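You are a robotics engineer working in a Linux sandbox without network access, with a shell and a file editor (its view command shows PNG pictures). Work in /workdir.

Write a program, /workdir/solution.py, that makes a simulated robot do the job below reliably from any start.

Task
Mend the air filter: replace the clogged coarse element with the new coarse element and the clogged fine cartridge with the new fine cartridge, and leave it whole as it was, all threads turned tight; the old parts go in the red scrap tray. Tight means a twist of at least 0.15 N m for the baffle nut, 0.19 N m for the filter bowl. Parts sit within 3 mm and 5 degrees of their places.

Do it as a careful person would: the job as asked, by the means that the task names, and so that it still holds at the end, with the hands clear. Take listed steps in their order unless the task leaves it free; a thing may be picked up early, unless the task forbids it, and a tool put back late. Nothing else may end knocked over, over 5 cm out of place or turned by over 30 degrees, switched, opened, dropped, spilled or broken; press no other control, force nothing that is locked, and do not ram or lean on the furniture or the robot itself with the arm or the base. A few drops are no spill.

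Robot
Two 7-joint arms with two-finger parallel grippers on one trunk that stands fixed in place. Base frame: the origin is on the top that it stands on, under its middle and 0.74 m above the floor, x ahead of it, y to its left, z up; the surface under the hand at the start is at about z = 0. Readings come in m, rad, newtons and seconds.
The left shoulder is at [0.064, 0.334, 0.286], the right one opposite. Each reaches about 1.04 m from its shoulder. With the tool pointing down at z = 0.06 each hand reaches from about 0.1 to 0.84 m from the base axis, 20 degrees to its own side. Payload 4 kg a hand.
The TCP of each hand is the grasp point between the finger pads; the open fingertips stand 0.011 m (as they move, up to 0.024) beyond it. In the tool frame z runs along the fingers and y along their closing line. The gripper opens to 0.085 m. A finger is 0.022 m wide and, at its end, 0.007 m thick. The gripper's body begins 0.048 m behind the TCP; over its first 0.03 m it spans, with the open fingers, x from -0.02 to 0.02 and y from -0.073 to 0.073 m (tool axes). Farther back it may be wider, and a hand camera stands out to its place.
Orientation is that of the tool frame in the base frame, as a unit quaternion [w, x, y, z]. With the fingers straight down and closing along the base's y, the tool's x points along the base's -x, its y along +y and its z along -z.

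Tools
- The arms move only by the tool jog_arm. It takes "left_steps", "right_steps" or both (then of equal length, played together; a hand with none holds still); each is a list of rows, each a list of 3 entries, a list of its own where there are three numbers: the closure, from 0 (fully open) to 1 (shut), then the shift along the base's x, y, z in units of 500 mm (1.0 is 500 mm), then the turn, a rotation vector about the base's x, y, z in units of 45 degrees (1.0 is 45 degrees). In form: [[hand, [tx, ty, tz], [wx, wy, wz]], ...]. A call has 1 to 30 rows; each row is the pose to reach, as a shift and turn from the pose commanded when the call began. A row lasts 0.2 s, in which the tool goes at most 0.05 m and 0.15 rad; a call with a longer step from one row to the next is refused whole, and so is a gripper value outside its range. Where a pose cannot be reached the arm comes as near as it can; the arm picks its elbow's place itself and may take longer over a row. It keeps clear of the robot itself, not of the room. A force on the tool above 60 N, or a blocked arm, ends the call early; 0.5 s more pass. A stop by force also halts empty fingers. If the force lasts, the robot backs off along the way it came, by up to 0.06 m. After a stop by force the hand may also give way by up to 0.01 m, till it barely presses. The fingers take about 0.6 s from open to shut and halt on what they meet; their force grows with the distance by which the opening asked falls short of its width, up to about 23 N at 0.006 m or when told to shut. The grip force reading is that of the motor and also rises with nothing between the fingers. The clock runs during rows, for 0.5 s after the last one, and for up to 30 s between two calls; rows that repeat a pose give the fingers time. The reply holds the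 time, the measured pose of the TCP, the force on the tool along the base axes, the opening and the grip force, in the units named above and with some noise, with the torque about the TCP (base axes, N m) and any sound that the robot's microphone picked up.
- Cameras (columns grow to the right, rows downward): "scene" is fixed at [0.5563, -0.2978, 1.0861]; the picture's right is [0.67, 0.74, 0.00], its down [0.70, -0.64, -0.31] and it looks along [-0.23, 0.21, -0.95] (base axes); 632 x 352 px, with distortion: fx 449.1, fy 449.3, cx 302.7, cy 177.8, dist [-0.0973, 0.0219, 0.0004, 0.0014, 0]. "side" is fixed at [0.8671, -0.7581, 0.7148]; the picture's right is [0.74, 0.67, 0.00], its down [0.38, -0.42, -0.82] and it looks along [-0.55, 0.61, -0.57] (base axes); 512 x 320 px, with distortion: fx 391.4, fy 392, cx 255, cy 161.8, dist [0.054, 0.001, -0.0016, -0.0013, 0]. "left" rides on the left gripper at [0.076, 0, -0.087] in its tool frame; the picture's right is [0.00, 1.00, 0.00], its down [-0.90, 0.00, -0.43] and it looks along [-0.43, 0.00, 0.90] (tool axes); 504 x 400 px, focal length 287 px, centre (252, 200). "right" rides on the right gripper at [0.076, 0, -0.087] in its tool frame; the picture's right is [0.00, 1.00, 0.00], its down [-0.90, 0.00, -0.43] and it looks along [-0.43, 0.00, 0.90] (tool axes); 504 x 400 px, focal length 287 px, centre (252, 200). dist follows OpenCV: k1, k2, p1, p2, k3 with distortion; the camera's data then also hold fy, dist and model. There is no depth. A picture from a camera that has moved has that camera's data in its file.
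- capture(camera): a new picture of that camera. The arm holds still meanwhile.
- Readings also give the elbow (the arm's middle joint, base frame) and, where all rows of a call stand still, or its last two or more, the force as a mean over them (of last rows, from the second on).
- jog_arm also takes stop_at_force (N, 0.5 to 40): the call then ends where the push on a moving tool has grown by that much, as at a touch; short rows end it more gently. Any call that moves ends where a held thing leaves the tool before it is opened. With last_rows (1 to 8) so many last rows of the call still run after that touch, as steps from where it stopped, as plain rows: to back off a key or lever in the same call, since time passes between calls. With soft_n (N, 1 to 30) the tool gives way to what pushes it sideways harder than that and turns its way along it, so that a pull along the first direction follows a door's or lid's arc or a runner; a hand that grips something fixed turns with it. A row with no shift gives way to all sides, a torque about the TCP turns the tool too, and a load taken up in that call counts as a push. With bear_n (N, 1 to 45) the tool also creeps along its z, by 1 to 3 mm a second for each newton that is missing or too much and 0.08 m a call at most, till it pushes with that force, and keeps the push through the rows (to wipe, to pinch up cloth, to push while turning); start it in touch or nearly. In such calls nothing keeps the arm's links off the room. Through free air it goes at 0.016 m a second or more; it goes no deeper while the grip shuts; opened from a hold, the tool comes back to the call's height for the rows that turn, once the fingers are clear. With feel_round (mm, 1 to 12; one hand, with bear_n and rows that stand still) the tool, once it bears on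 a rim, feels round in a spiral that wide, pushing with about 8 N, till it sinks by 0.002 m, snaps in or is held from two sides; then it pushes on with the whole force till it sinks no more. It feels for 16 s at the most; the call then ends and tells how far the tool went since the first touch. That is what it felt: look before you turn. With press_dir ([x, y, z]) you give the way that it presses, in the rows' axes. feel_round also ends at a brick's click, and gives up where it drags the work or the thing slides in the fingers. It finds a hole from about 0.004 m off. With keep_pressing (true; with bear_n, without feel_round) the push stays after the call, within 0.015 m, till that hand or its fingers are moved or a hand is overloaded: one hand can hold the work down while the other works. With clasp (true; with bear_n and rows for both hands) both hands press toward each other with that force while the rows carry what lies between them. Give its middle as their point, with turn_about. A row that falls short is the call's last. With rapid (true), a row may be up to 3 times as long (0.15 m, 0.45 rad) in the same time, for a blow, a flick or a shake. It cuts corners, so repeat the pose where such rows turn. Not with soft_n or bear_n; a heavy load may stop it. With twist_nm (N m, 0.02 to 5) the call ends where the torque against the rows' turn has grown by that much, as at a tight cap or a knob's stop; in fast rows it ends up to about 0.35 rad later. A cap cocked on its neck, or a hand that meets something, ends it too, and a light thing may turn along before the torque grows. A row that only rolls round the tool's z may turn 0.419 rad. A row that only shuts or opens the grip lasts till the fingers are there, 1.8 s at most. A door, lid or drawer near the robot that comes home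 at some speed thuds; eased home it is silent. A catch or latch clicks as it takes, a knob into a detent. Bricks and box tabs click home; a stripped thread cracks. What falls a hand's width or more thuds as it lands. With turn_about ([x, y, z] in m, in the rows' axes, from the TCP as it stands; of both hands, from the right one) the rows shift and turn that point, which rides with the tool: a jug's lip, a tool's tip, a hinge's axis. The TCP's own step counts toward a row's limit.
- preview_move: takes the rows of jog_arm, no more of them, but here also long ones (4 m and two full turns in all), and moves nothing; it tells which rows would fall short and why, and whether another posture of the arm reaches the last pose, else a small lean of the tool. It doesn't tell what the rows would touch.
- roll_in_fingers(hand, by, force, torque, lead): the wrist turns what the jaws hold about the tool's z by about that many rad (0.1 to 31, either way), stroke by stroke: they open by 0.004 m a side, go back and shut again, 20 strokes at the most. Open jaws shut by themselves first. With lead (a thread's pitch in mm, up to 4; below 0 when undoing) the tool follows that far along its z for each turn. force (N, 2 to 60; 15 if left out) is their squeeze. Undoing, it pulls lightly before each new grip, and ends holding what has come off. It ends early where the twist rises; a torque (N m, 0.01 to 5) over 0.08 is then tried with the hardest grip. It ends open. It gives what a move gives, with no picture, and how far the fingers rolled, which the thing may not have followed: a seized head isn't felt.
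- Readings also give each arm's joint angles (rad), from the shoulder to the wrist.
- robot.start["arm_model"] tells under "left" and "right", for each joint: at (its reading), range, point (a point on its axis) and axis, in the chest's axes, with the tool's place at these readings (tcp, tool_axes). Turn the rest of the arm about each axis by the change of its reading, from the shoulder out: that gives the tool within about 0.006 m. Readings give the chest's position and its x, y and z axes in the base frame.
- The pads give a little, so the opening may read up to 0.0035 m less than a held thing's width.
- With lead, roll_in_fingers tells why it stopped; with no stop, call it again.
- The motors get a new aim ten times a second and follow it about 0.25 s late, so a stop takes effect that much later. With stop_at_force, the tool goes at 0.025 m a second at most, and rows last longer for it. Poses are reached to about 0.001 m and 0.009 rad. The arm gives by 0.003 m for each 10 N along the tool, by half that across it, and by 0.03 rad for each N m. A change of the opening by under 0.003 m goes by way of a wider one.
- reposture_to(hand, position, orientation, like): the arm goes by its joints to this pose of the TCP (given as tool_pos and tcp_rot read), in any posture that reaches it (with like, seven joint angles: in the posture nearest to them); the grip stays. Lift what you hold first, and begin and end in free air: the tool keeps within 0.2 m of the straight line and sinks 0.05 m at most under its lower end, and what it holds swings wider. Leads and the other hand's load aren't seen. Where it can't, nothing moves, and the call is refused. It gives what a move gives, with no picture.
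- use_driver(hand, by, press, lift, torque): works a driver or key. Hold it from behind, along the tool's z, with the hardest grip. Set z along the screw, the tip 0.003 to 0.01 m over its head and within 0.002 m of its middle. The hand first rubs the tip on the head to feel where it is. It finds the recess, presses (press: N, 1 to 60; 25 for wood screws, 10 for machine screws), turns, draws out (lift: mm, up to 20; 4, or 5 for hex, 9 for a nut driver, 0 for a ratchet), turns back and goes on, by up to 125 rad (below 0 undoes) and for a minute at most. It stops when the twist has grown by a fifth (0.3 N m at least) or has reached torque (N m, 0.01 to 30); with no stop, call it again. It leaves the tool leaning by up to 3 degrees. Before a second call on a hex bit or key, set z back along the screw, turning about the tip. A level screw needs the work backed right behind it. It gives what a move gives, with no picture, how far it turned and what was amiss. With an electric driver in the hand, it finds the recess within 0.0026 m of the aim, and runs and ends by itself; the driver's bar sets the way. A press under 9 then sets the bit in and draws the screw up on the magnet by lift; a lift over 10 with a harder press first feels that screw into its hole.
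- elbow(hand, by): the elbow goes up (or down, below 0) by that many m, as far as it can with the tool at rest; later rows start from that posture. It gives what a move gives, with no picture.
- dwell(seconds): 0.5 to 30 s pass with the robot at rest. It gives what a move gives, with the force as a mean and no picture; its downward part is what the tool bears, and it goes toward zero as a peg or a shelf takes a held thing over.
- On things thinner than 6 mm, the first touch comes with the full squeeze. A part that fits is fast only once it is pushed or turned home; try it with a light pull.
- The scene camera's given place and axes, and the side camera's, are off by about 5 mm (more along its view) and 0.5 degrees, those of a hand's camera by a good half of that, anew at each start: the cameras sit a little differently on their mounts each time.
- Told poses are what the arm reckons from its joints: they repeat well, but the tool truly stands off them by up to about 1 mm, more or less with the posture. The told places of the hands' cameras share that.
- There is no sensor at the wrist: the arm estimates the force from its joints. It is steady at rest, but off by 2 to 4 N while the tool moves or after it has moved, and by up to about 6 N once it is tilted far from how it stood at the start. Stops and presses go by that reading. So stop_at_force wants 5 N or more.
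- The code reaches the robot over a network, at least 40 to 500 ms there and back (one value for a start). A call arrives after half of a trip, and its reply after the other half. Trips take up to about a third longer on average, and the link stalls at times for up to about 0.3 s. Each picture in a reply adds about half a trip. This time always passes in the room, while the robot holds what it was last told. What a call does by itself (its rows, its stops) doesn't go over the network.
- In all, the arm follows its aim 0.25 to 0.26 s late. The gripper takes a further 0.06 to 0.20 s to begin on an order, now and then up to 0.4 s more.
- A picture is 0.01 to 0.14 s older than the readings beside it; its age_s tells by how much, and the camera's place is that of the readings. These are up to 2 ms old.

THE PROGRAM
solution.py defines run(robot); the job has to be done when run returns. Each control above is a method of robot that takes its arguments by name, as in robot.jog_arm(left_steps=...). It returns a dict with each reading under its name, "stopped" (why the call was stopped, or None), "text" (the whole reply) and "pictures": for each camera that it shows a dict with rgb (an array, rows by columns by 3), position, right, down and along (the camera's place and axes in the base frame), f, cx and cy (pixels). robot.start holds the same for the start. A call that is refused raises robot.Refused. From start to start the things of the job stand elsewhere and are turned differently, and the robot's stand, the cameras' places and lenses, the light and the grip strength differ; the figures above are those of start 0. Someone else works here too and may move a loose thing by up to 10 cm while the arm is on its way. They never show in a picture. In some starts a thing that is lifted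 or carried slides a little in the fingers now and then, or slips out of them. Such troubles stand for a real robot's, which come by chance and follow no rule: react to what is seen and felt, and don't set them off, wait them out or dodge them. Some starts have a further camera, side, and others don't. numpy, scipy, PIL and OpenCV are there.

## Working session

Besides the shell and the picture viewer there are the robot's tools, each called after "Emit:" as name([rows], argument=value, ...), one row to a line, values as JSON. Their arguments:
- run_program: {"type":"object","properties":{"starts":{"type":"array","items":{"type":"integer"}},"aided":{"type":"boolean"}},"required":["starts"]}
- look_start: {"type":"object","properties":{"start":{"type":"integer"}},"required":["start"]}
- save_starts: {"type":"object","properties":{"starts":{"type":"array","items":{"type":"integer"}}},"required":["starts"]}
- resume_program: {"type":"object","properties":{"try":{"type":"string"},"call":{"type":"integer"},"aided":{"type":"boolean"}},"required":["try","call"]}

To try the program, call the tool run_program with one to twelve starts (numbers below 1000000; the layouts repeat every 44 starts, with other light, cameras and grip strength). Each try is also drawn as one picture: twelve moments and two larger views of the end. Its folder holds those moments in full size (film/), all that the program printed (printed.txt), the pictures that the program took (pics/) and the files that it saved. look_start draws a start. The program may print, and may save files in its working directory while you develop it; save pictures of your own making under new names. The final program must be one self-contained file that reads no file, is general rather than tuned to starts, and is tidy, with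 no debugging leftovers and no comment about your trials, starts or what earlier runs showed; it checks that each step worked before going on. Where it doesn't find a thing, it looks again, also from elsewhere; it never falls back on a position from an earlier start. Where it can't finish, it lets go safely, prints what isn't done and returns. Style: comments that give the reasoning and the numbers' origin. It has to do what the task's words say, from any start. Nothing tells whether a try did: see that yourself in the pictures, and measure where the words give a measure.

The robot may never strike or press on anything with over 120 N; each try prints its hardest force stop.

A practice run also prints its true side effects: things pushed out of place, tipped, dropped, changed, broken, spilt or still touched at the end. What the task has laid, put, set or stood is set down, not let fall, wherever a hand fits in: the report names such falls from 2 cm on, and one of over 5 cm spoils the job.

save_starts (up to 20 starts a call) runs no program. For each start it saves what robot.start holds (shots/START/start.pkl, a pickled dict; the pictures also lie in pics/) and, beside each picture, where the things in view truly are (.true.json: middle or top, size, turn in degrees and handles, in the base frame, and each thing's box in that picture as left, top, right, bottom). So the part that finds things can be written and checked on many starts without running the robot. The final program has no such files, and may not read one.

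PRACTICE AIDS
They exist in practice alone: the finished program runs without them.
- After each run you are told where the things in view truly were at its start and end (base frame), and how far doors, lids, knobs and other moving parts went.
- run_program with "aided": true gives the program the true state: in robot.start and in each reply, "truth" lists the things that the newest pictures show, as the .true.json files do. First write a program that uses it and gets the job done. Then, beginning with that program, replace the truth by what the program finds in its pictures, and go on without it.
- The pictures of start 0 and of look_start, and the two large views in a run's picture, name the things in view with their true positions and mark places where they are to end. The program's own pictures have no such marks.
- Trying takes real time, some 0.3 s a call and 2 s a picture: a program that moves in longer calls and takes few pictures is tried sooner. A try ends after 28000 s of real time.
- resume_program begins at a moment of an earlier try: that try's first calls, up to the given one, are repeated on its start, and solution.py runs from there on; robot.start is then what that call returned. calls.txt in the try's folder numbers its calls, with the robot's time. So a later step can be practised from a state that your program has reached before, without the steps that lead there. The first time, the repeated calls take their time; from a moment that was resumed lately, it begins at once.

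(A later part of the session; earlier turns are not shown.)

Emit:
run_program(starts=[29,30,31,32,34,35,36,37,38,40,42,43], aided=false)

```text
start 29: the program ran to its end; ended at 987 s after 345 calls; force stops 0; side effects: none; picture: runs/029_start29/film.png
truly, at the start (base frame, m): new coarse element middle [0.148, 0.101, 0.017], turned 34.0 degrees; new fine cartridge middle [0.048, -0.216, 0.028], turned -42.0 degrees; baffle nut middle [0.318, -0.1, 0.102], turned 0.0 degrees; filter bowl middle [0.318, -0.1, 0.109], turned 0.0 degrees; filter bowl middle [0.422, -0.1, 0.109], turned 0.0 degrees; clogged coarse element middle [0.318, -0.1, 0.079], turned 0.0 degrees; clogged fine cartridge middle [0.422, -0.1, 0.09], turned 0.0 degrees; red scrap tray top [0.63, -0.095, 0.004], turned 0.0 degrees; filter leaflet middle [0.421, 0.185, 0.133], turned 8.0 degrees
truly, at the end (base frame, m): new coarse element middle [0.318, -0.099, 0.079], turned -57.0 degrees; new fine cartridge middle [0.423, -0.1, 0.09], turned -83.0 degrees; baffle nut middle [0.318, -0.1, 0.102], turned 22.0 degrees; filter bowl middle [0.318, -0.1, 0.109], turned 89.0 degrees; filter bowl middle [0.422, -0.1, 0.109], turned 71.0 degrees; clogged coarse element middle [0.614, -0.095, 0.021], turned -11.0 degrees; clogged fine cartridge middle [0.672, -0.093, 0.032], turned -67.0 degrees; red scrap tray top [0.63, -0.095, 0.004], turned 0.0 degrees; filter leaflet middle [0.421, 0.185, 0.133], turned 8.0 degrees; red scrap tray middle [0.63, -0.095, 0.018], turned 0.0 degrees
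Setback: stopped in row 9 (left hand): the arm was blocked (upper arm on something outside); the commanded pose is now the measured one
Setback: the new cartridge slipped out of the fingers
Setback: the new cartridge slipped out of the fingers
Setback: the coarse filter's bowl slipped out of the fingers
Setback: the fingers shut to 0.031 m, not on the coarse filter's bowl
Both inserts are replaced, all threads are tight, the old parts are in the tray.

start 30: the program ran to its end; ended at 971 s after 353 calls; force stops 0; side effects: none; picture: runs/029_start30/film.png
truly, at the start (base frame, m): new coarse element middle [0.174, 0.15, 0.017], turned 147.0 degrees; new fine cartridge middle [0.119, -0.062, 0.028], turned 81.0 degrees; baffle nut middle [0.2, -0.018, 0.102], turned -90.0 degrees; filter bowl middle [0.2, -0.018, 0.109], turned -90.0 degrees; filter bowl middle [0.2, -0.122, 0.109], turned -90.0 degrees; clogged coarse element middle [0.2, -0.018, 0.079], turned -90.0 degrees; clogged fine cartridge middle [0.2, -0.122, 0.09], turned -90.0 degrees; red scrap tray top [0.205, -0.33, 0.004], turned -90.0 degrees; filter leaflet middle [0.539, -0.014, 0.133], turned -103.0 degrees; red scrap tray middle [0.205, -0.33, 0.018], turned -90.0 degrees
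truly, at the end (base frame, m): new coarse element middle [0.2, -0.018, 0.079], turned 90.0 degrees; new fine cartridge middle [0.2, -0.122, 0.09], turned 35.0 degrees; baffle nut middle [0.2, -0.018, 0.102], turned -67.0 degrees; filter bowl middle [0.2, -0.018, 0.109], turned -11.0 degrees; filter bowl middle [0.2, -0.122, 0.109], turned 89.0 degrees; clogged coarse element middle [0.206, -0.309, 0.021], turned -101.0 degrees; clogged fine cartridge middle [0.202, -0.369, 0.032], turned -169.0 degrees; red scrap tray top [0.205, -0.33, 0.004], turned -90.0 degrees; filter leaflet middle [0.539, -0.014, 0.133], turned -103.0 degrees; red scrap tray middle [0.205, -0.33, 0.018], turned -90.0 degrees
Setback: the baffle nut slipped out of the fingers
Setback: the new cartridge slipped out of the fingers
Both inserts are replaced, all threads are tight, the old parts are in the tray.

start 31: the program ran to its end; ended at 887 s after 283 calls; force stops 0; side effects: none; picture: runs/029_start31/film.png
truly, at the start (base frame, m): new coarse element middle [0.482, -0.021, 0.017], turned 12.0 degrees; new fine cartridge middle [0.045, -0.167, 0.028], turned 93.0 degrees; baffle nut middle [0.318, -0.1, 0.102], turned 0.0 degrees; filter bowl middle [0.318, -0.1, 0.109], turned 0.0 degrees; filter bowl middle [0.422, -0.1, 0.109], turned 0.0 degrees; clogged coarse element middle [0.318, -0.1, 0.079], turned 0.0 degrees; clogged fine cartridge middle [0.422, -0.1, 0.09], turned 0.0 degrees; red scrap tray top [0.63, -0.095, 0.004], turned 0.0 degrees; filter leaflet middle [0.427, 0.154, 0.133], turned 4.0 degrees; red scrap tray middle [0.63, -0.095, 0.018], turned 0.0 degrees
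truly, at the end (base frame, m): new coarse element middle [0.318, -0.1, 0.079], turned -26.0 degrees; new fine cartridge middle [0.423, -0.1, 0.09], turned 32.0 degrees; baffle nut middle [0.318, -0.1, 0.102], turned -15.0 degrees; filter bowl middle [0.318, -0.1, 0.109], turned 22.0 degrees; filter bowl middle [0.422, -0.1, 0.109], turned 64.0 degrees; clogged coarse element middle [0.61, -0.095, 0.021], turned -11.0 degrees; clogged fine cartridge middle [0.671, -0.091, 0.032], turned -67.0 degrees; red scrap tray top [0.63, -0.095, 0.004], turned 0.0 degrees; filter leaflet middle [0.427, 0.154, 0.133], turned 4.0 degrees; red scrap tray middle [0.63, -0.095, 0.018], turned 0.0 degrees
Setback: the fingers shut to 0.000 m, not on the new element
Both inserts are replaced, all threads are tight, the old parts are in the tray.

start 32: the program ran to its end; ended at 782 s after 296 calls; force stops 0; side effects: none; picture: runs/029_start32/film.png
truly, at the start (base frame, m): new coarse element middle [0.16, 0.034, 0.017], turned 122.0 degrees; new fine cartridge middle [0.304, -0.192, 0.028], turned 167.0 degrees; baffle nut middle [0.2, -0.118, 0.102], turned -90.0 degrees; filter bowl middle [0.2, -0.118, 0.109], turned -90.0 degrees; filter bowl middle [0.2, -0.222, 0.109], turned -90.0 degrees; clogged coarse element middle [0.2, -0.118, 0.079], turned -90.0 degrees; clogged fine cartridge middle [0.2, -0.222, 0.09], turned -90.0 degrees; red scrap tray top [0.205, -0.43, 0.004], turned -90.0 degrees; filter leaflet middle [0.516, -0.168, 0.133], turned -111.0 degrees; red scrap tray middle [0.205, -0.43, 0.018], turned -90.0 degrees
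truly, at the end (base frame, m): new coarse element middle [0.201, -0.118, 0.079], turned 32.0 degrees; new fine cartridge middle [0.201, -0.222, 0.09], turned 99.0 degrees; baffle nut middle [0.2, -0.118, 0.102], turned -159.0 degrees; filter bowl middle [0.34, 0.02, 0.047], turned -35.0 degrees; filter bowl middle [0.113, -0.043, 0.025], turned -24.0 degrees; clogged coarse element middle [0.201, -0.412, 0.021], turned -133.0 degrees; clogged fine cartridge middle [0.2, -0.462, 0.032], turned -172.0 degrees; red scrap tray top [0.205, -0.43, 0.004], turned -90.0 degrees
Setback: something is under the clogged element
Setback: the left arm has no free way to [ 0.17 -0.37  0.1 ]
Setback: the fine filter's bowl slipped out of the fingers
Setback: no hand can get at the fine filter's bowl
Setback: no hand can get at the fine filter's bowl
Setback: no hand can get at the fine filter's bowl
Setback: no hand can get at the fine filter's bowl
Setback: no hand can get at the fine filter's bowl
Setback: no hand can get at the fine filter's bowl
Setback: no hand can get at the fine filter's bowl
Not done: tighten the fine filter's bowl; tighten the coarse filter's bowl.

start 34: the program ran to its end; ended at 748 s after 237 calls; force stops 0; side effects: none; picture: runs/029_start34/film.png
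truly, at the start (base frame, m): new coarse element middle [0.484, -0.198, 0.017], turned 151.0 degrees; new fine cartridge middle [0.41, 0.038, 0.028], turned -19.0 degrees; baffle nut middle [0.318, -0.1, 0.102], turned 0.0 degrees; filter bowl middle [0.318, -0.1, 0.109], turned 0.0 degrees; filter bowl middle [0.422, -0.1, 0.109], turned 0.0 degrees; clogged coarse element middle [0.318, -0.1, 0.079], turned 0.0 degrees; clogged fine cartridge middle [0.422, -0.1, 0.09], turned 0.0 degrees; red scrap tray top [0.63, -0.095, 0.004], turned 0.0 degrees; filter leaflet middle [0.372, 0.241, 0.133], turned 15.0 degrees
truly, at the end (base frame, m): new coarse element middle [0.318, -0.1, 0.079], turned 160.0 degrees; new fine cartridge middle [0.423, -0.1, 0.09], turned -19.0 degrees; baffle nut middle [0.318, -0.1, 0.102], turned 23.0 degrees; filter bowl middle [0.318, -0.1, 0.109], turned 48.0 degrees; filter bowl middle [0.422, -0.1, 0.109], turned 79.0 degrees; clogged coarse element middle [0.609, -0.093, 0.021], turned -11.0 degrees; clogged fine cartridge middle [0.673, -0.095, 0.032], turned -90.0 degrees; red scrap tray top [0.63, -0.095, 0.004], turned 0.0 degrees; filter leaflet middle [0.372, 0.241, 0.133], turned 15.0 degrees; red scrap tray middle [0.63, -0.095, 0.018], turned 0.0 degrees
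Both inserts are replaced, all threads are tight, the old parts are in the tray.

start 35: the program ran to its end; ended at 786 s after 260 calls; force stops 0; side effects: none; picture: runs/029_start35/film.png
truly, at the start (base frame, m): new coarse element middle [0.104, -0.239, 0.017], turned 150.0 degrees; new fine cartridge middle [0.205, -0.066, 0.028], turned -69.0 degrees; baffle nut middle [0.318, -0.1, 0.102], turned 0.0 degrees; filter bowl middle [0.318, -0.1, 0.109], turned 0.0 degrees; filter bowl middle [0.422, -0.1, 0.109], turned 0.0 degrees; clogged coarse element middle [0.318, -0.1, 0.079], turned 0.0 degrees; clogged fine cartridge middle [0.422, -0.1, 0.09], turned 0.0 degrees; red scrap tray top [0.63, -0.095, 0.004], turned 0.0 degrees; filter leaflet middle [0.388, 0.12, 0.133], turned -3.0 degrees
truly, at the end (base frame, m): new coarse element middle [0.318, -0.1, 0.079], turned 118.0 degrees; new fine cartridge middle [0.422, -0.099, 0.09], turned -126.0 degrees; baffle nut middle [0.318, -0.1, 0.102], turned 41.0 degrees; filter bowl middle [0.318, -0.1, 0.109], turned 24.0 degrees; filter bowl middle [0.422, -0.1, 0.109], turned 91.0 degrees; clogged coarse element middle [0.614, -0.092, 0.021], turned -12.0 degrees; clogged fine cartridge middle [0.672, -0.096, 0.032], turned -68.0 degrees; red scrap tray top [0.63, -0.095, 0.004], turned 0.0 degrees; filter leaflet middle [0.388, 0.12, 0.133], turned -3.0 degrees; red scrap tray middle [0.63, -0.095, 0.018], turned 0.0 degrees
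Both inserts are replaced, all threads are tight, the old parts are in the tray.

start 36: the program ran to its end; ended at 811 s after 282 calls; force stops 0; side effects: none; picture: runs/029_start36/film.png
truly, at the start (base frame, m): new coarse element middle [0.174, -0.084, 0.017], turned 100.0 degrees; new fine cartridge middle [0.204, -0.149, 0.028], turned 160.0 degrees; baffle nut middle [0.318, -0.1, 0.102], turned 0.0 degrees; filter bowl middle [0.318, -0.1, 0.109], turned 0.0 degrees; filter bowl middle [0.422, -0.1, 0.109], turned 0.0 degrees; clogged coarse element middle [0.318, -0.1, 0.079], turned 0.0 degrees; clogged fine cartridge middle [0.422, -0.1, 0.09], turned 0.0 degrees; red scrap tray top [0.63, -0.095, 0.004], turned 0.0 degrees; filter leaflet middle [0.387, 0.177, 0.133], turned -21.0 degrees; red scrap tray middle [0.63, -0.095, 0.018], turned 0.0 degrees
truly, at the end (base frame, m): new coarse element middle [0.318, -0.099, 0.079], turned 19.0 degrees; new fine cartridge middle [0.422, -0.1, 0.09], turned 82.0 degrees; baffle nut middle [0.318, -0.1, 0.102], turned 37.0 degrees; filter bowl middle [0.318, -0.1, 0.109], turned -33.0 degrees; filter bowl middle [0.422, -0.1, 0.109], turned 137.0 degrees; clogged coarse element middle [0.609, -0.097, 0.021], turned -11.0 degrees; clogged fine cartridge middle [0.666, -0.093, 0.032], turned -90.0 degrees; red scrap tray top [0.63, -0.095, 0.004], turned 0.0 degrees; filter leaflet middle [0.387, 0.177, 0.133], turned -21.0 degrees; red scrap tray middle [0.63, -0.095, 0.018], turned 0.0 degrees
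Setback: the new cartridge slipped out of the fingers
Both inserts are replaced, all threads are tight, the old parts are in the tray.

start 37: the program ran to its end; ended at 939 s after 296 calls; force stops 0; side effects: none; picture: runs/029_start37/film.png
truly, at the start (base frame, m): new coarse element middle [0.152, 0.294, 0.017], turned -4.0 degrees; new fine cartridge middle [0.216, 0.272, 0.028], turned 14.0 degrees; baffle nut middle [0.2, 0.082, 0.102], turned -90.0 degrees; filter bowl middle [0.2, 0.082, 0.109], turned -90.0 degrees; filter bowl middle [0.2, -0.022, 0.109], turned -90.0 degrees; clogged coarse element middle [0.2, 0.082, 0.079], turned -90.0 degrees; clogged fine cartridge middle [0.2, -0.022, 0.09], turned -90.0 degrees; red scrap tray top [0.205, -0.23, 0.004], turned -90.0 degrees; filter leaflet middle [0.505, 0.04, 0.133], turned -98.0 degrees
truly, at the end (base frame, m): new coarse element middle [0.2, 0.082, 0.079], turned 31.0 degrees; new fine cartridge middle [0.2, -0.022, 0.09], turned 14.0 degrees; baffle nut middle [0.2, 0.082, 0.102], turned 74.0 degrees; filter bowl middle [0.2, 0.082, 0.109], turned -100.0 degrees; filter bowl middle [0.2, -0.022, 0.109], turned 25.0 degrees; clogged coarse element middle [0.225, -0.213, 0.021], turned 158.0 degrees; clogged fine cartridge middle [0.21, -0.171, 0.032], turned -111.0 degrees; red scrap tray top [0.205, -0.23, 0.004], turned -90.0 degrees; filter leaflet middle [0.505, 0.04, 0.133], turned -98.0 degrees; red scrap tray middle [0.205, -0.23, 0.018], turned -90.0 degrees
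Setback: the new element slipped out of the fingers
Both inserts are replaced, all threads are tight, the old parts are in the tray.

start 38: the program ran to its end; ended at 820 s after 246 calls; force stops 0; side effects: none; picture: runs/029_start38/film.png
truly, at the start (base frame, m): new coarse element middle [0.313, -0.23, 0.017], turned 88.0 degrees; new fine cartridge middle [0.302, -0.004, 0.028], turned 89.0 degrees; baffle nut middle [0.318, -0.1, 0.102], turned 0.0 degrees; filter bowl middle [0.318, -0.1, 0.109], turned 0.0 degrees; filter bowl middle [0.422, -0.1, 0.109], turned 0.0 degrees; clogged coarse element middle [0.318, -0.1, 0.079], turned 0.0 degrees; clogged fine cartridge middle [0.422, -0.1, 0.09], turned 0.0 degrees; red scrap tray top [0.63, -0.095, 0.004], turned 0.0 degrees; filter leaflet middle [0.412, 0.196, 0.133], turned -15.0 degrees
truly, at the end (base frame, m): new coarse element middle [0.318, -0.1, 0.079], turned 41.0 degrees; new fine cartridge middle [0.422, -0.099, 0.09], turned 44.0 degrees; baffle nut middle [0.318, -0.1, 0.102], turned 48.0 degrees; filter bowl middle [0.318, -0.1, 0.109], turned 12.0 degrees; filter bowl middle [0.422, -0.1, 0.109], turned 170.0 degrees; clogged coarse element middle [0.606, -0.098, 0.021], turned -11.0 degrees; clogged fine cartridge middle [0.67, -0.091, 0.032], turned -90.0 degrees; red scrap tray top [0.63, -0.095, 0.004], turned 0.0 degrees; filter leaflet middle [0.412, 0.196, 0.133], turned -15.0 degrees; red scrap tray middle [0.63, -0.095, 0.018], turned 0.0 degrees
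Both inserts are replaced, all threads are tight, the old parts are in the tray.

start 40: the program ran to its end; ended at 766 s after 239 calls; force stops 0; side effects: none; picture: runs/029_start40/film.png
truly, at the start (base frame, m): new coarse element middle [0.2, 0.283, 0.017], turned -175.0 degrees; new fine cartridge middle [0.27, 0.276, 0.028], turned 64.0 degrees; baffle nut middle [0.2, 0.082, 0.102], turned -90.0 degrees; filter bowl middle [0.2, 0.082, 0.109], turned -90.0 degrees; filter bowl middle [0.2, -0.022, 0.109], turned -90.0 degrees; clogged fine cartridge middle [0.2, -0.022, 0.09], turned -90.0 degrees; red scrap tray top [0.205, -0.23, 0.004], turned -90.0 degrees; filter leaflet middle [0.474, 0.154, 0.133], turned -77.0 degrees; red scrap tray middle [0.205, -0.23, 0.018], turned -90.0 degrees; parts bin middle [0.6, 0.49, 0.063], turned -87.0 degrees
truly, at the end (base frame, m): new coarse element middle [0.2, 0.082, 0.079], turned -177.0 degrees; new fine cartridge middle [0.2, -0.022, 0.09], turned 75.0 degrees; baffle nut middle [0.2, 0.082, 0.102], turned -14.0 degrees; filter bowl middle [0.2, 0.082, 0.109], turned -89.0 degrees; filter bowl middle [0.2, -0.022, 0.109], turned 22.0 degrees; clogged coarse element middle [0.202, -0.193, 0.021], turned -145.0 degrees; clogged fine cartridge middle [0.233, -0.213, 0.032], turned 169.0 degrees; red scrap tray top [0.205, -0.23, 0.004], turned -90.0 degrees; filter leaflet middle [0.474, 0.154, 0.133], turned -77.0 degrees; red scrap tray middle [0.205, -0.23, 0.018], turned -90.0 degrees
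Both inserts are replaced, all threads are tight, the old parts are in the tray.

start 42: the program ran to its end; ended at 827 s after 261 calls; force stops 0; side effects: none; picture: runs/029_start42/film.png
truly, at the start (base frame, m): new coarse element middle [0.244, 0.192, 0.017], turned 52.0 degrees; new fine cartridge middle [0.294, 0.028, 0.028], turned -55.0 degrees; baffle nut middle [0.2, 0.082, 0.102], turned -90.0 degrees; filter bowl middle [0.2, 0.082, 0.109], turned -90.0 degrees; filter bowl middle [0.2, -0.022, 0.109], turned -90.0 degrees; clogged coarse element middle [0.2, 0.082, 0.079], turned -90.0 degrees; clogged fine cartridge middle [0.2, -0.022, 0.09], turned -90.0 degrees; red scrap tray top [0.205, -0.23, 0.004], turned -90.0 degrees; filter leaflet middle [0.492, 0.043, 0.133], turned -92.0 degrees; red scrap tray middle [0.205, -0.23, 0.018], turned -90.0 degrees
truly, at the end (base frame, m): new coarse element middle [0.201, 0.082, 0.079], turned 42.0 degrees; new fine cartridge middle [0.199, -0.022, 0.09], turned -43.0 degrees; baffle nut middle [0.2, 0.082, 0.102], turned -85.0 degrees; filter bowl middle [0.2, 0.082, 0.109], turned -100.0 degrees; filter bowl middle [0.2, -0.022, 0.109], turned 11.0 degrees; clogged coarse element middle [0.221, -0.21, 0.021], turned 145.0 degrees; clogged fine cartridge middle [0.207, -0.174, 0.032], turned -101.0 degrees; red scrap tray top [0.205, -0.23, 0.004], turned -90.0 degrees; filter leaflet middle [0.492, 0.043, 0.133], turned -92.0 degrees; red scrap tray middle [0.205, -0.23, 0.018], turned -90.0 degrees
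Setback: the fingers shut to 0.000 m, not on the baffle nut
Both inserts are replaced, all threads are tight, the old parts are in the tray.

start 43: the program ran to its end; ended at 750 s after 253 calls; force stops 0; side effects: none; picture: runs/029_start43/film.png
truly, at the start (base frame, m): new coarse element middle [0.056, -0.123, 0.017], turned 173.0 degrees; new fine cartridge middle [0.287, 0.229, 0.028], turned -144.0 degrees; baffle nut middle [0.2, -0.018, 0.102], turned -90.0 degrees; filter bowl middle [0.2, -0.018, 0.109], turned -90.0 degrees; filter bowl middle [0.2, -0.122, 0.109], turned -90.0 degrees; clogged coarse element middle [0.2, -0.018, 0.079], turned -90.0 degrees; clogged fine cartridge middle [0.2, -0.122, 0.09], turned -90.0 degrees; red scrap tray top [0.205, -0.33, 0.004], turned -90.0 degrees; filter leaflet middle [0.492, -0.11, 0.133], turned -83.0 degrees; red scrap tray middle [0.205, -0.33, 0.018], turned -90.0 degrees
truly, at the end (base frame, m): new fine cartridge middle [0.2, -0.122, 0.09], turned 149.0 degrees; baffle nut middle [0.2, -0.018, 0.102], turned 5.0 degrees; filter bowl middle [0.2, -0.018, 0.109], turned 11.0 degrees; filter bowl middle [0.2, -0.122, 0.109], turned 26.0 degrees; clogged coarse element middle [0.208, -0.313, 0.021], turned -101.0 degrees; clogged fine cartridge middle [0.201, -0.372, 0.032], turned -146.0 degrees; red scrap tray top [0.205, -0.33, 0.004], turned -90.0 degrees; filter leaflet middle [0.492, -0.11, 0.133], turned -83.0 degrees; red scrap tray middle [0.205, -0.33, 0.018], turned -90.0 degrees
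Setback: the coarse filter's bowl slipped out of the fingers
Both inserts are replaced, all threads are tight, the old parts are in the tray.
```

```bash
cd /workdir && cat src/c_motion.py
```

```text
# -------------------------------------------------------------------------------------- solids
# A solid is (middle, axes, half sizes, padding, whether its cross section is round).

def box(middle, half, axes, pad):
    return middle, axes, half, pad, False


def block(pose, middle, half, pad, tip=0.0):
    """A box that is given in the frame of a thing on the bench."""
    return box(placed(pose, middle)[0, 0], half, spin(pose[2]) @ rotation([tip, 0, 0]), pad)


def rod(one, other, radius):
    one, other = np.array(one, float), np.array(other, float)
    half = (0, 0, np.linalg.norm(other - one) / 2)
    return (one + other) / 2, frame_along(unit(other - one)), half, radius, False


def drum(foot, axis, radius, height, pad):
    return foot + axis * height / 2, frame_along(axis), (radius, radius, height / 2), pad, True


def gaps(solids, centres, radii):
    """Each ball's distance to the nearest solid; below zero inside of one."""
    middle, axes, half, pad, is_round = (np.array(item, np.float32) for item in zip(*solids))
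    points = np.reshape(centres, (-1, 3)).astype(np.float32)
    x, y, z = (np.abs(points @ axes[:, :, k].T - (middle * axes[:, :, k]).sum(axis=1))
               for k in range(3))
    is_round = is_round > 0
    x[:, is_round] = np.hypot(x[:, is_round], y[:, is_round])
    y[:, is_round] = 0
    x, y, z = x - half[:, 0], y - half[:, 1], z - half[:, 2]
    outside = np.sqrt(np.maximum(x, 0) ** 2 + np.maximum(y, 0) ** 2 + np.maximum(z, 0) ** 2)
    inside = np.minimum(np.maximum(np.maximum(x, y), z), 0)
    return (outside + inside - pad).min(axis=1).reshape(np.shape(centres)[:-1]) - radii


def part_balls(kind, foot, axis):
    """A held part as three rings of balls."""
    size = min(kind.radius / 3, kind.height / 2)
    angle, height = grid(np.arange(6) * TURN / 6, np.linspace(size, kind.height - size, 3)).T
    ring = kind.radius - size
    local = np.column_stack([ring * np.cos(angle), ring * np.sin(angle), height])
    return np.column_stack([local @ frame_along(axis).T + foot, np.full(len(local), size)])


TUCKED = np.array([-0.35, 0, 2.05, 0, 1.44])    # joints 2 to 6 of an arm that can swing past the mast


def route(chain, start, goal, on_hand, clearance, laden):
    """Postures that lead from start to goal with room to spare, or None.

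    This is a lazy road map in joint space: the cheapest way through a set of postures is tested leg
    by leg, and legs that fail are struck out. A load is carried low, so that it cannot fall far.
    """
    ends = np.array([start, goal])
    end_balls = arm_balls(chain, ends, on_hand)[0]
    end_gaps = clearance(ends)

    def free(joints):
        # Two centimetres of room are wanted; less will do close to an end that has less itself.
        balls = arm_balls(chain, joints, on_hand)[0]
        away = np.linalg.norm(balls[:, None] - end_balls, axis=-1).max(axis=-1)
        return clearance(joints) > np.minimum(0.02, (end_gaps + 0.2 * away).min(axis=1)) - 0.003

    def leg_free(one, other):
        balls = arm_balls(chain, np.linspace(one, other, 5), on_hand)[0]
        length = np.linalg.norm(np.diff(balls, axis=0), axis=-1).sum(axis=0).max()
        return free(np.linspace(one, other, int(length / 0.02) + 3)).all()

    if end_gaps[1] < -0.003:
        return None
    if leg_free(start, goal):
        return [goal]
    pos, rot = chain.forward(ends)[:2]
    raised = [chain.inverse(pos + lift * UP, rot, ends)
              for lift in (0.03, 0.06, 0.09, 0.13, 0.18, 0.25)]
    chance = np.random.default_rng(0)
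    nodes, verdicts = ends, {}
    for count in (0, 80, 300):
        wobble = chance.normal(size=(count, 7)) * [0.4, 0.3, 0, 0.35, 0, 0.15, 0.7]
        wobble[:, 5] -= wobble[:, 1] + wobble[:, 3]     # keeps the tool about as upright as it was
        fresh = start + chance.random((count, 1)) * (goal - start)
        fresh[::2, 1:6] += np.sqrt(chance.random((count // 2, 1))) * (TUCKED - fresh[::2, 1:6])
        fresh = fresh + wobble if count else np.vstack(raised)
        fresh = fresh[chain.usable(fresh, 0.7)]
        nodes = np.vstack([nodes, fresh[free(fresh)]]) if len(fresh) else nodes
        tcp = chain.forward(nodes)[0]
        length = np.linalg.norm(tcp[:, None] - tcp, axis=-1)
        cost = (length * (1 + (4 * (tcp[:, None, 2] + tcp[:, 2]) if laden else 0))
                + 0.1 * np.linalg.norm(nodes[:, None] - nodes, axis=-1) + 0.01)
        for (one, other), verdict in verdicts.items():
            if not verdict:
                cost[one, other] = cost[other, one] = 0
        for _ in range(400):
            before = dijkstra(cost, indices=1, return_predecessors=True)[1]
            if before[0] < 0:
                break
            path = [0]
            while path[-1] != 1:
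                path.append(before[path[-1]])
            for one, other in zip(path, path[1:]):
                if (one, other) not in verdicts:
                    verdicts[one, other] = leg_free(nodes[one], nodes[other])
                if not verdicts[one, other]:
                    cost[one, other] = cost[other, one] = 0
                    break
            else:
                return list(nodes[path[1:]])
    return None


# ----------------------------------------------------------------------------------------- arm

class Slipped(Setback):
    """The fingers have lost what they held."""


class Arm:
    """One arm, moved to poses in the base frame."""

    def __init__(self, robot, side, readings):
        self.robot, self.side, self.readings = robot, side, readings
        self.chain = Chain(robot.start, side)
        self.closure = np.clip(1 - self.opening / FULL_OPENING, 0, 1)
        self.part = None            # what the fingers hold
        self.hold = None            # its foot and axis in the tool frame
        self.span = 0.0             # the opening at which they took it
        self.aim = self.pos, self.rot

    @property
    def pos(self):
        return np.array(self.readings[self.side + "_tool_pos"])

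    @property
    def rot(self):
        return Rotation.from_quat(np.roll(self.readings[self.side + "_tcp_rot"], -1)).as_matrix()

    @property
    def joints(self):
        return np.array(self.readings[self.side + "_joint angles"])

    @property
    def opening(self):
        return self.readings[self.side + "_opening"]

    @property
    def foot(self):
        """Where the foot of the held part is."""
        return self.pos + self.rot @ self.hold[0]

    @property
    def stride(self):
        """The length of a row. A load goes slowly, so that it would not roll far if it fell."""
        return 0.02 if self.part else 0.038

    @property
    def lost_load(self):
        return self.part is not None and self.opening < 0.6 * self.span

    def on_hand(self):
        """Balls on the hand as it is now, and on its load."""
        balls = hand_balls(self.opening)
        return np.vstack([balls, part_balls(self.part.kind, *self.hold)]) if self.part else balls

    def solids(self):
        """The moving links as they stand, for the other arm to keep clear of."""
        points = self.chain.forward(self.joints)[2][0]
        tip, knuckles, wrist = (self.pos - back * self.rot[:, 2] for back in (0.02, 0.13, 0.31))
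        return [rod(points[1], points[3], 0.075), rod(points[3], points[5], 0.07),
                rod(wrist, knuckles, 0.06),
                box(knuckles + 0.03 * self.rot[:, 0], (0.07, 0.05, 0.04), self.rot, 0.015),
                box(tip - 0.02 * self.rot[:, 2], (0.02, 0.075, 0.06), self.rot, 0.015)]

    def clearance(self, joints, on_hand, solids):
        """For each posture, the room left to the solids and the height above the bench."""
        centres, radii = arm_balls(self.chain, joints, on_hand)
        hand = slice(len(on_hand))
        # The arm picks its elbow's place itself, so the elbow needs more room than its size.
        radii[hand.stop:] += 0.005 * (7 - np.abs(np.arange(-6, 8)))
        own = gaps([rod(*item) for item in column(self.chain)], centres[:, hand], radii[hand]).min(axis=1)
        return (np.minimum(gaps(solids, centres, radii).min(axis=1), own - 0.005),
                (centres[..., 2] - radii).min(axis=1))

    def call(self, tool, expected=None, **arguments):
        """Runs a tool that moves, and tells whether it ended at the expected kind of stop."""
        try:
            reply = getattr(self.robot, tool)(**arguments)
        except self.robot.Refused as refusal:
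            raise Setback(f"{tool} was refused: {refusal}")
        self.readings.update(reply)
        stopped = reply["stopped"]
        if stopped or tool != "jog_arm":
            self.aim = self.pos, self.rot
        if self.lost_load or (self.part and "left the tool" in (stopped or "")):
            raise Slipped(f"the {self.part.name} slipped out of the fingers")
        if stopped and not (expected and expected in stopped):
            raise Setback(stopped)
        return bool(stopped)

    def send(self, rows, expected=None, **options):
        """Plays rows of (closure, position, rotation). The robot wants them relative to its aim."""
        pos, rot = self.aim
        steps = [[float(closure), ((to_pos - pos) / 0.5).tolist(),
                  (rotation_vector(to_rot @ rot.T) / (np.pi / 4)).tolist()]
                 for closure, to_pos, to_rot in rows]
        self.closure, self.aim = rows[-1][0], rows[-1][1:]
        stopped = self.call("jog_arm", expected, **{self.side + "_steps": steps}, **options)
        if np.linalg.norm(self.pos - self.aim[0]) > 0.008 and "bear_n" not in options:
            # An aim that is out of reach is given up by the robot; one that meets resistance is kept.
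            if np.linalg.norm(self.readings[self.side + "_contact_force"]) < 8:
                self.aim = self.pos, self.rot
            raise Setback(f"the {self.side} hand fell short of {rows[-1][1].round(3)}")
        return stopped

    def follow(self, poses, **options):
        """Passes through poses, 21 to a call so that no call turns the tool near half round."""
        for first in range(0, len(poses), 21):
            if self.send([(self.closure, *pose) for pose in poses[first:first + 21]], **options):
                return True
        return False

    def line(self, pos, rot):
        """Poses on the straight way from the aim, at most a stride and 0.11 rad apart."""
        from_pos, from_rot = self.aim
        shift, turn = pos - from_pos, rotation_vector(rot @ from_rot.T)
        count = int(max(np.linalg.norm(shift) / self.stride, np.linalg.norm(turn) / 0.11)) + 1
        return [(from_pos + share * shift, rotation(share * turn) @ from_rot)
                for share in np.arange(1, count + 1) / count]

    def arrive(self):
        """After a move in free air: tells whether the pose is as good as it gets.

        Each move ends up to a millimetre off by chance, so only a larger miss counts in full.
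        """
        pos, rot = self.aim
        shift, turn = self.pos - pos, rotation_vector(self.rot @ rot.T)
        exact = np.abs(shift).max() < 0.0012 and np.linalg.norm(turn) < 0.016
        share = 0.3 if exact else 1.0
        self.aim = pos + share * shift, rotation(share * turn) @ rot
        return exact

    def glide(self, pos, rot=None):
        """Goes straight through free air, and makes up for what is missing."""
        rot = self.aim[1] if rot is None else rot
        for _ in range(2):
            self.follow(self.line(pos, rot))
            if self.arrive():
                break

    def probe(self, height, force):
        """Goes slowly up or down to a height. Tells whether a touch ended the move before that."""
        pos, rot = self.aim
        return self.follow(self.line(at_height(pos, height), rot), stop_at_force=force,
                           expected="as much as was asked")

    def rise(self, height):
        """Goes up towards a height, as far as it can."""
        try:
            self.probe(height, 20)
        except Slipped:
            raise
        except Setback:
            pass

    def drive(self, path, pos, rot):
        """Follows postures to a pose. By the joints, if the elbow has to be brought up as well."""
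        joints = self.joints
        if abs(joints[2]) > 0.4 or abs(joints[4]) > 1.9:
            for posture in path:
                tcp, tool = (item[0] for item in self.chain.forward(posture)[:2])
                self.call("reposture_to", hand=self.side, position=tcp.tolist(),
                          orientation=np.roll(Rotation.from_matrix(tool).as_quat(), 1).tolist(),
                          like=posture.tolist())
            return self.glide(pos, rot)
        dense = np.vstack([np.linspace(one, other, 500)
                           for one, other in zip([joints] + path, path)])
        tcp, tool = self.chain.forward(dense)[:2]
        tcp += np.linspace(self.aim[0] - tcp[0], pos - tcp[-1], len(tcp))   # the model's own error
        turns = np.linalg.norm(rotation_vector(tool[1:] @ tool[:-1].transpose(0, 2, 1)), axis=1)
        shifts = np.linalg.norm(np.diff(tcp, axis=0), axis=1)
        rows = np.cumsum(np.maximum(shifts / self.stride, turns / 0.1))
        picks = np.searchsorted(rows, np.linspace(0, rows[-1], int(rows[-1]) + 2)[1:-1]) + 1
        self.follow([(tcp[k], tool[k]) for k in picks] + [(pos, rot)])
        if not self.arrive():
            self.glide(pos, rot)

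    def rolling(self, pos, rot, angle, rise=0.0, closure=1.0):
        """Rows that roll the upright tool by an angle, rising evenly meanwhile.

        The wrist manages 0.23 rad a row; at any more the arm swings its elbow round to help.
        """
        count = int(abs(angle) / 0.23) + 1
        return [(closure, pos + share * rise * UP, spin(share * angle) @ rot)
                for share in np.arange(1, count + 1) / count]

    def regripping(self, kind, pos, angle):
        """Rows that open a little, roll the hand round the part, let it settle and shut again."""
        rot, loose = self.aim[1], 1 - (kind.width + 0.01) / FULL_OPENING
        rows = [(self.closure, pos, rot), (loose, pos, rot)]
        rows += self.rolling(pos, rot, angle, closure=loose)
        return rows + [rows[-1], (1.0, *rows[-1][1:])]

    def regrip(self, part, pos, angle):
        self.send(self.regripping(part.kind, pos, angle))
        self.check_grip(part)

    def roll_to(self, rot):
        """The roll about the vertical from the aim to this rotation."""
        return rotation_vector(rot @ self.aim[1].T)[2]

    def press(self, force, **options):
        """Pushes along the tool with a force, and takes the push off again."""
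        if not self.send([(1.0, *self.aim)] * 6, "sank and bears", bear_n=force, **options):
            # The push stays in the robot's aim: the arm gives by 0.3 mm for each newton.
            self.aim = self.pos - 0.0003 * force * UP, self.aim[1]
            self.send([(1.0, self.pos, self.aim[1])])

    def open(self, width):
        self.part = None
        self.send([(1 - min(width / FULL_OPENING, 1), *self.aim)])

    def check_grip(self, part):
        if abs(self.opening - part.span(self.rot)) > 0.005:
            raise Setback(f"the fingers shut to {self.opening:.3f} m, not on the {part.name}")

    def shut(self, part):
        self.send([(1.0, *self.aim)])
        self.check_grip(part)

    def carry(self, part):
        """Notes that the fingers hold a part, and how."""
        self.part, part.place, part.fallen, part.crowded = part, "hand", False, False
        self.hold, self.span = part.hold(self.pos, self.rot), self.opening
        part.misses.clear()
```

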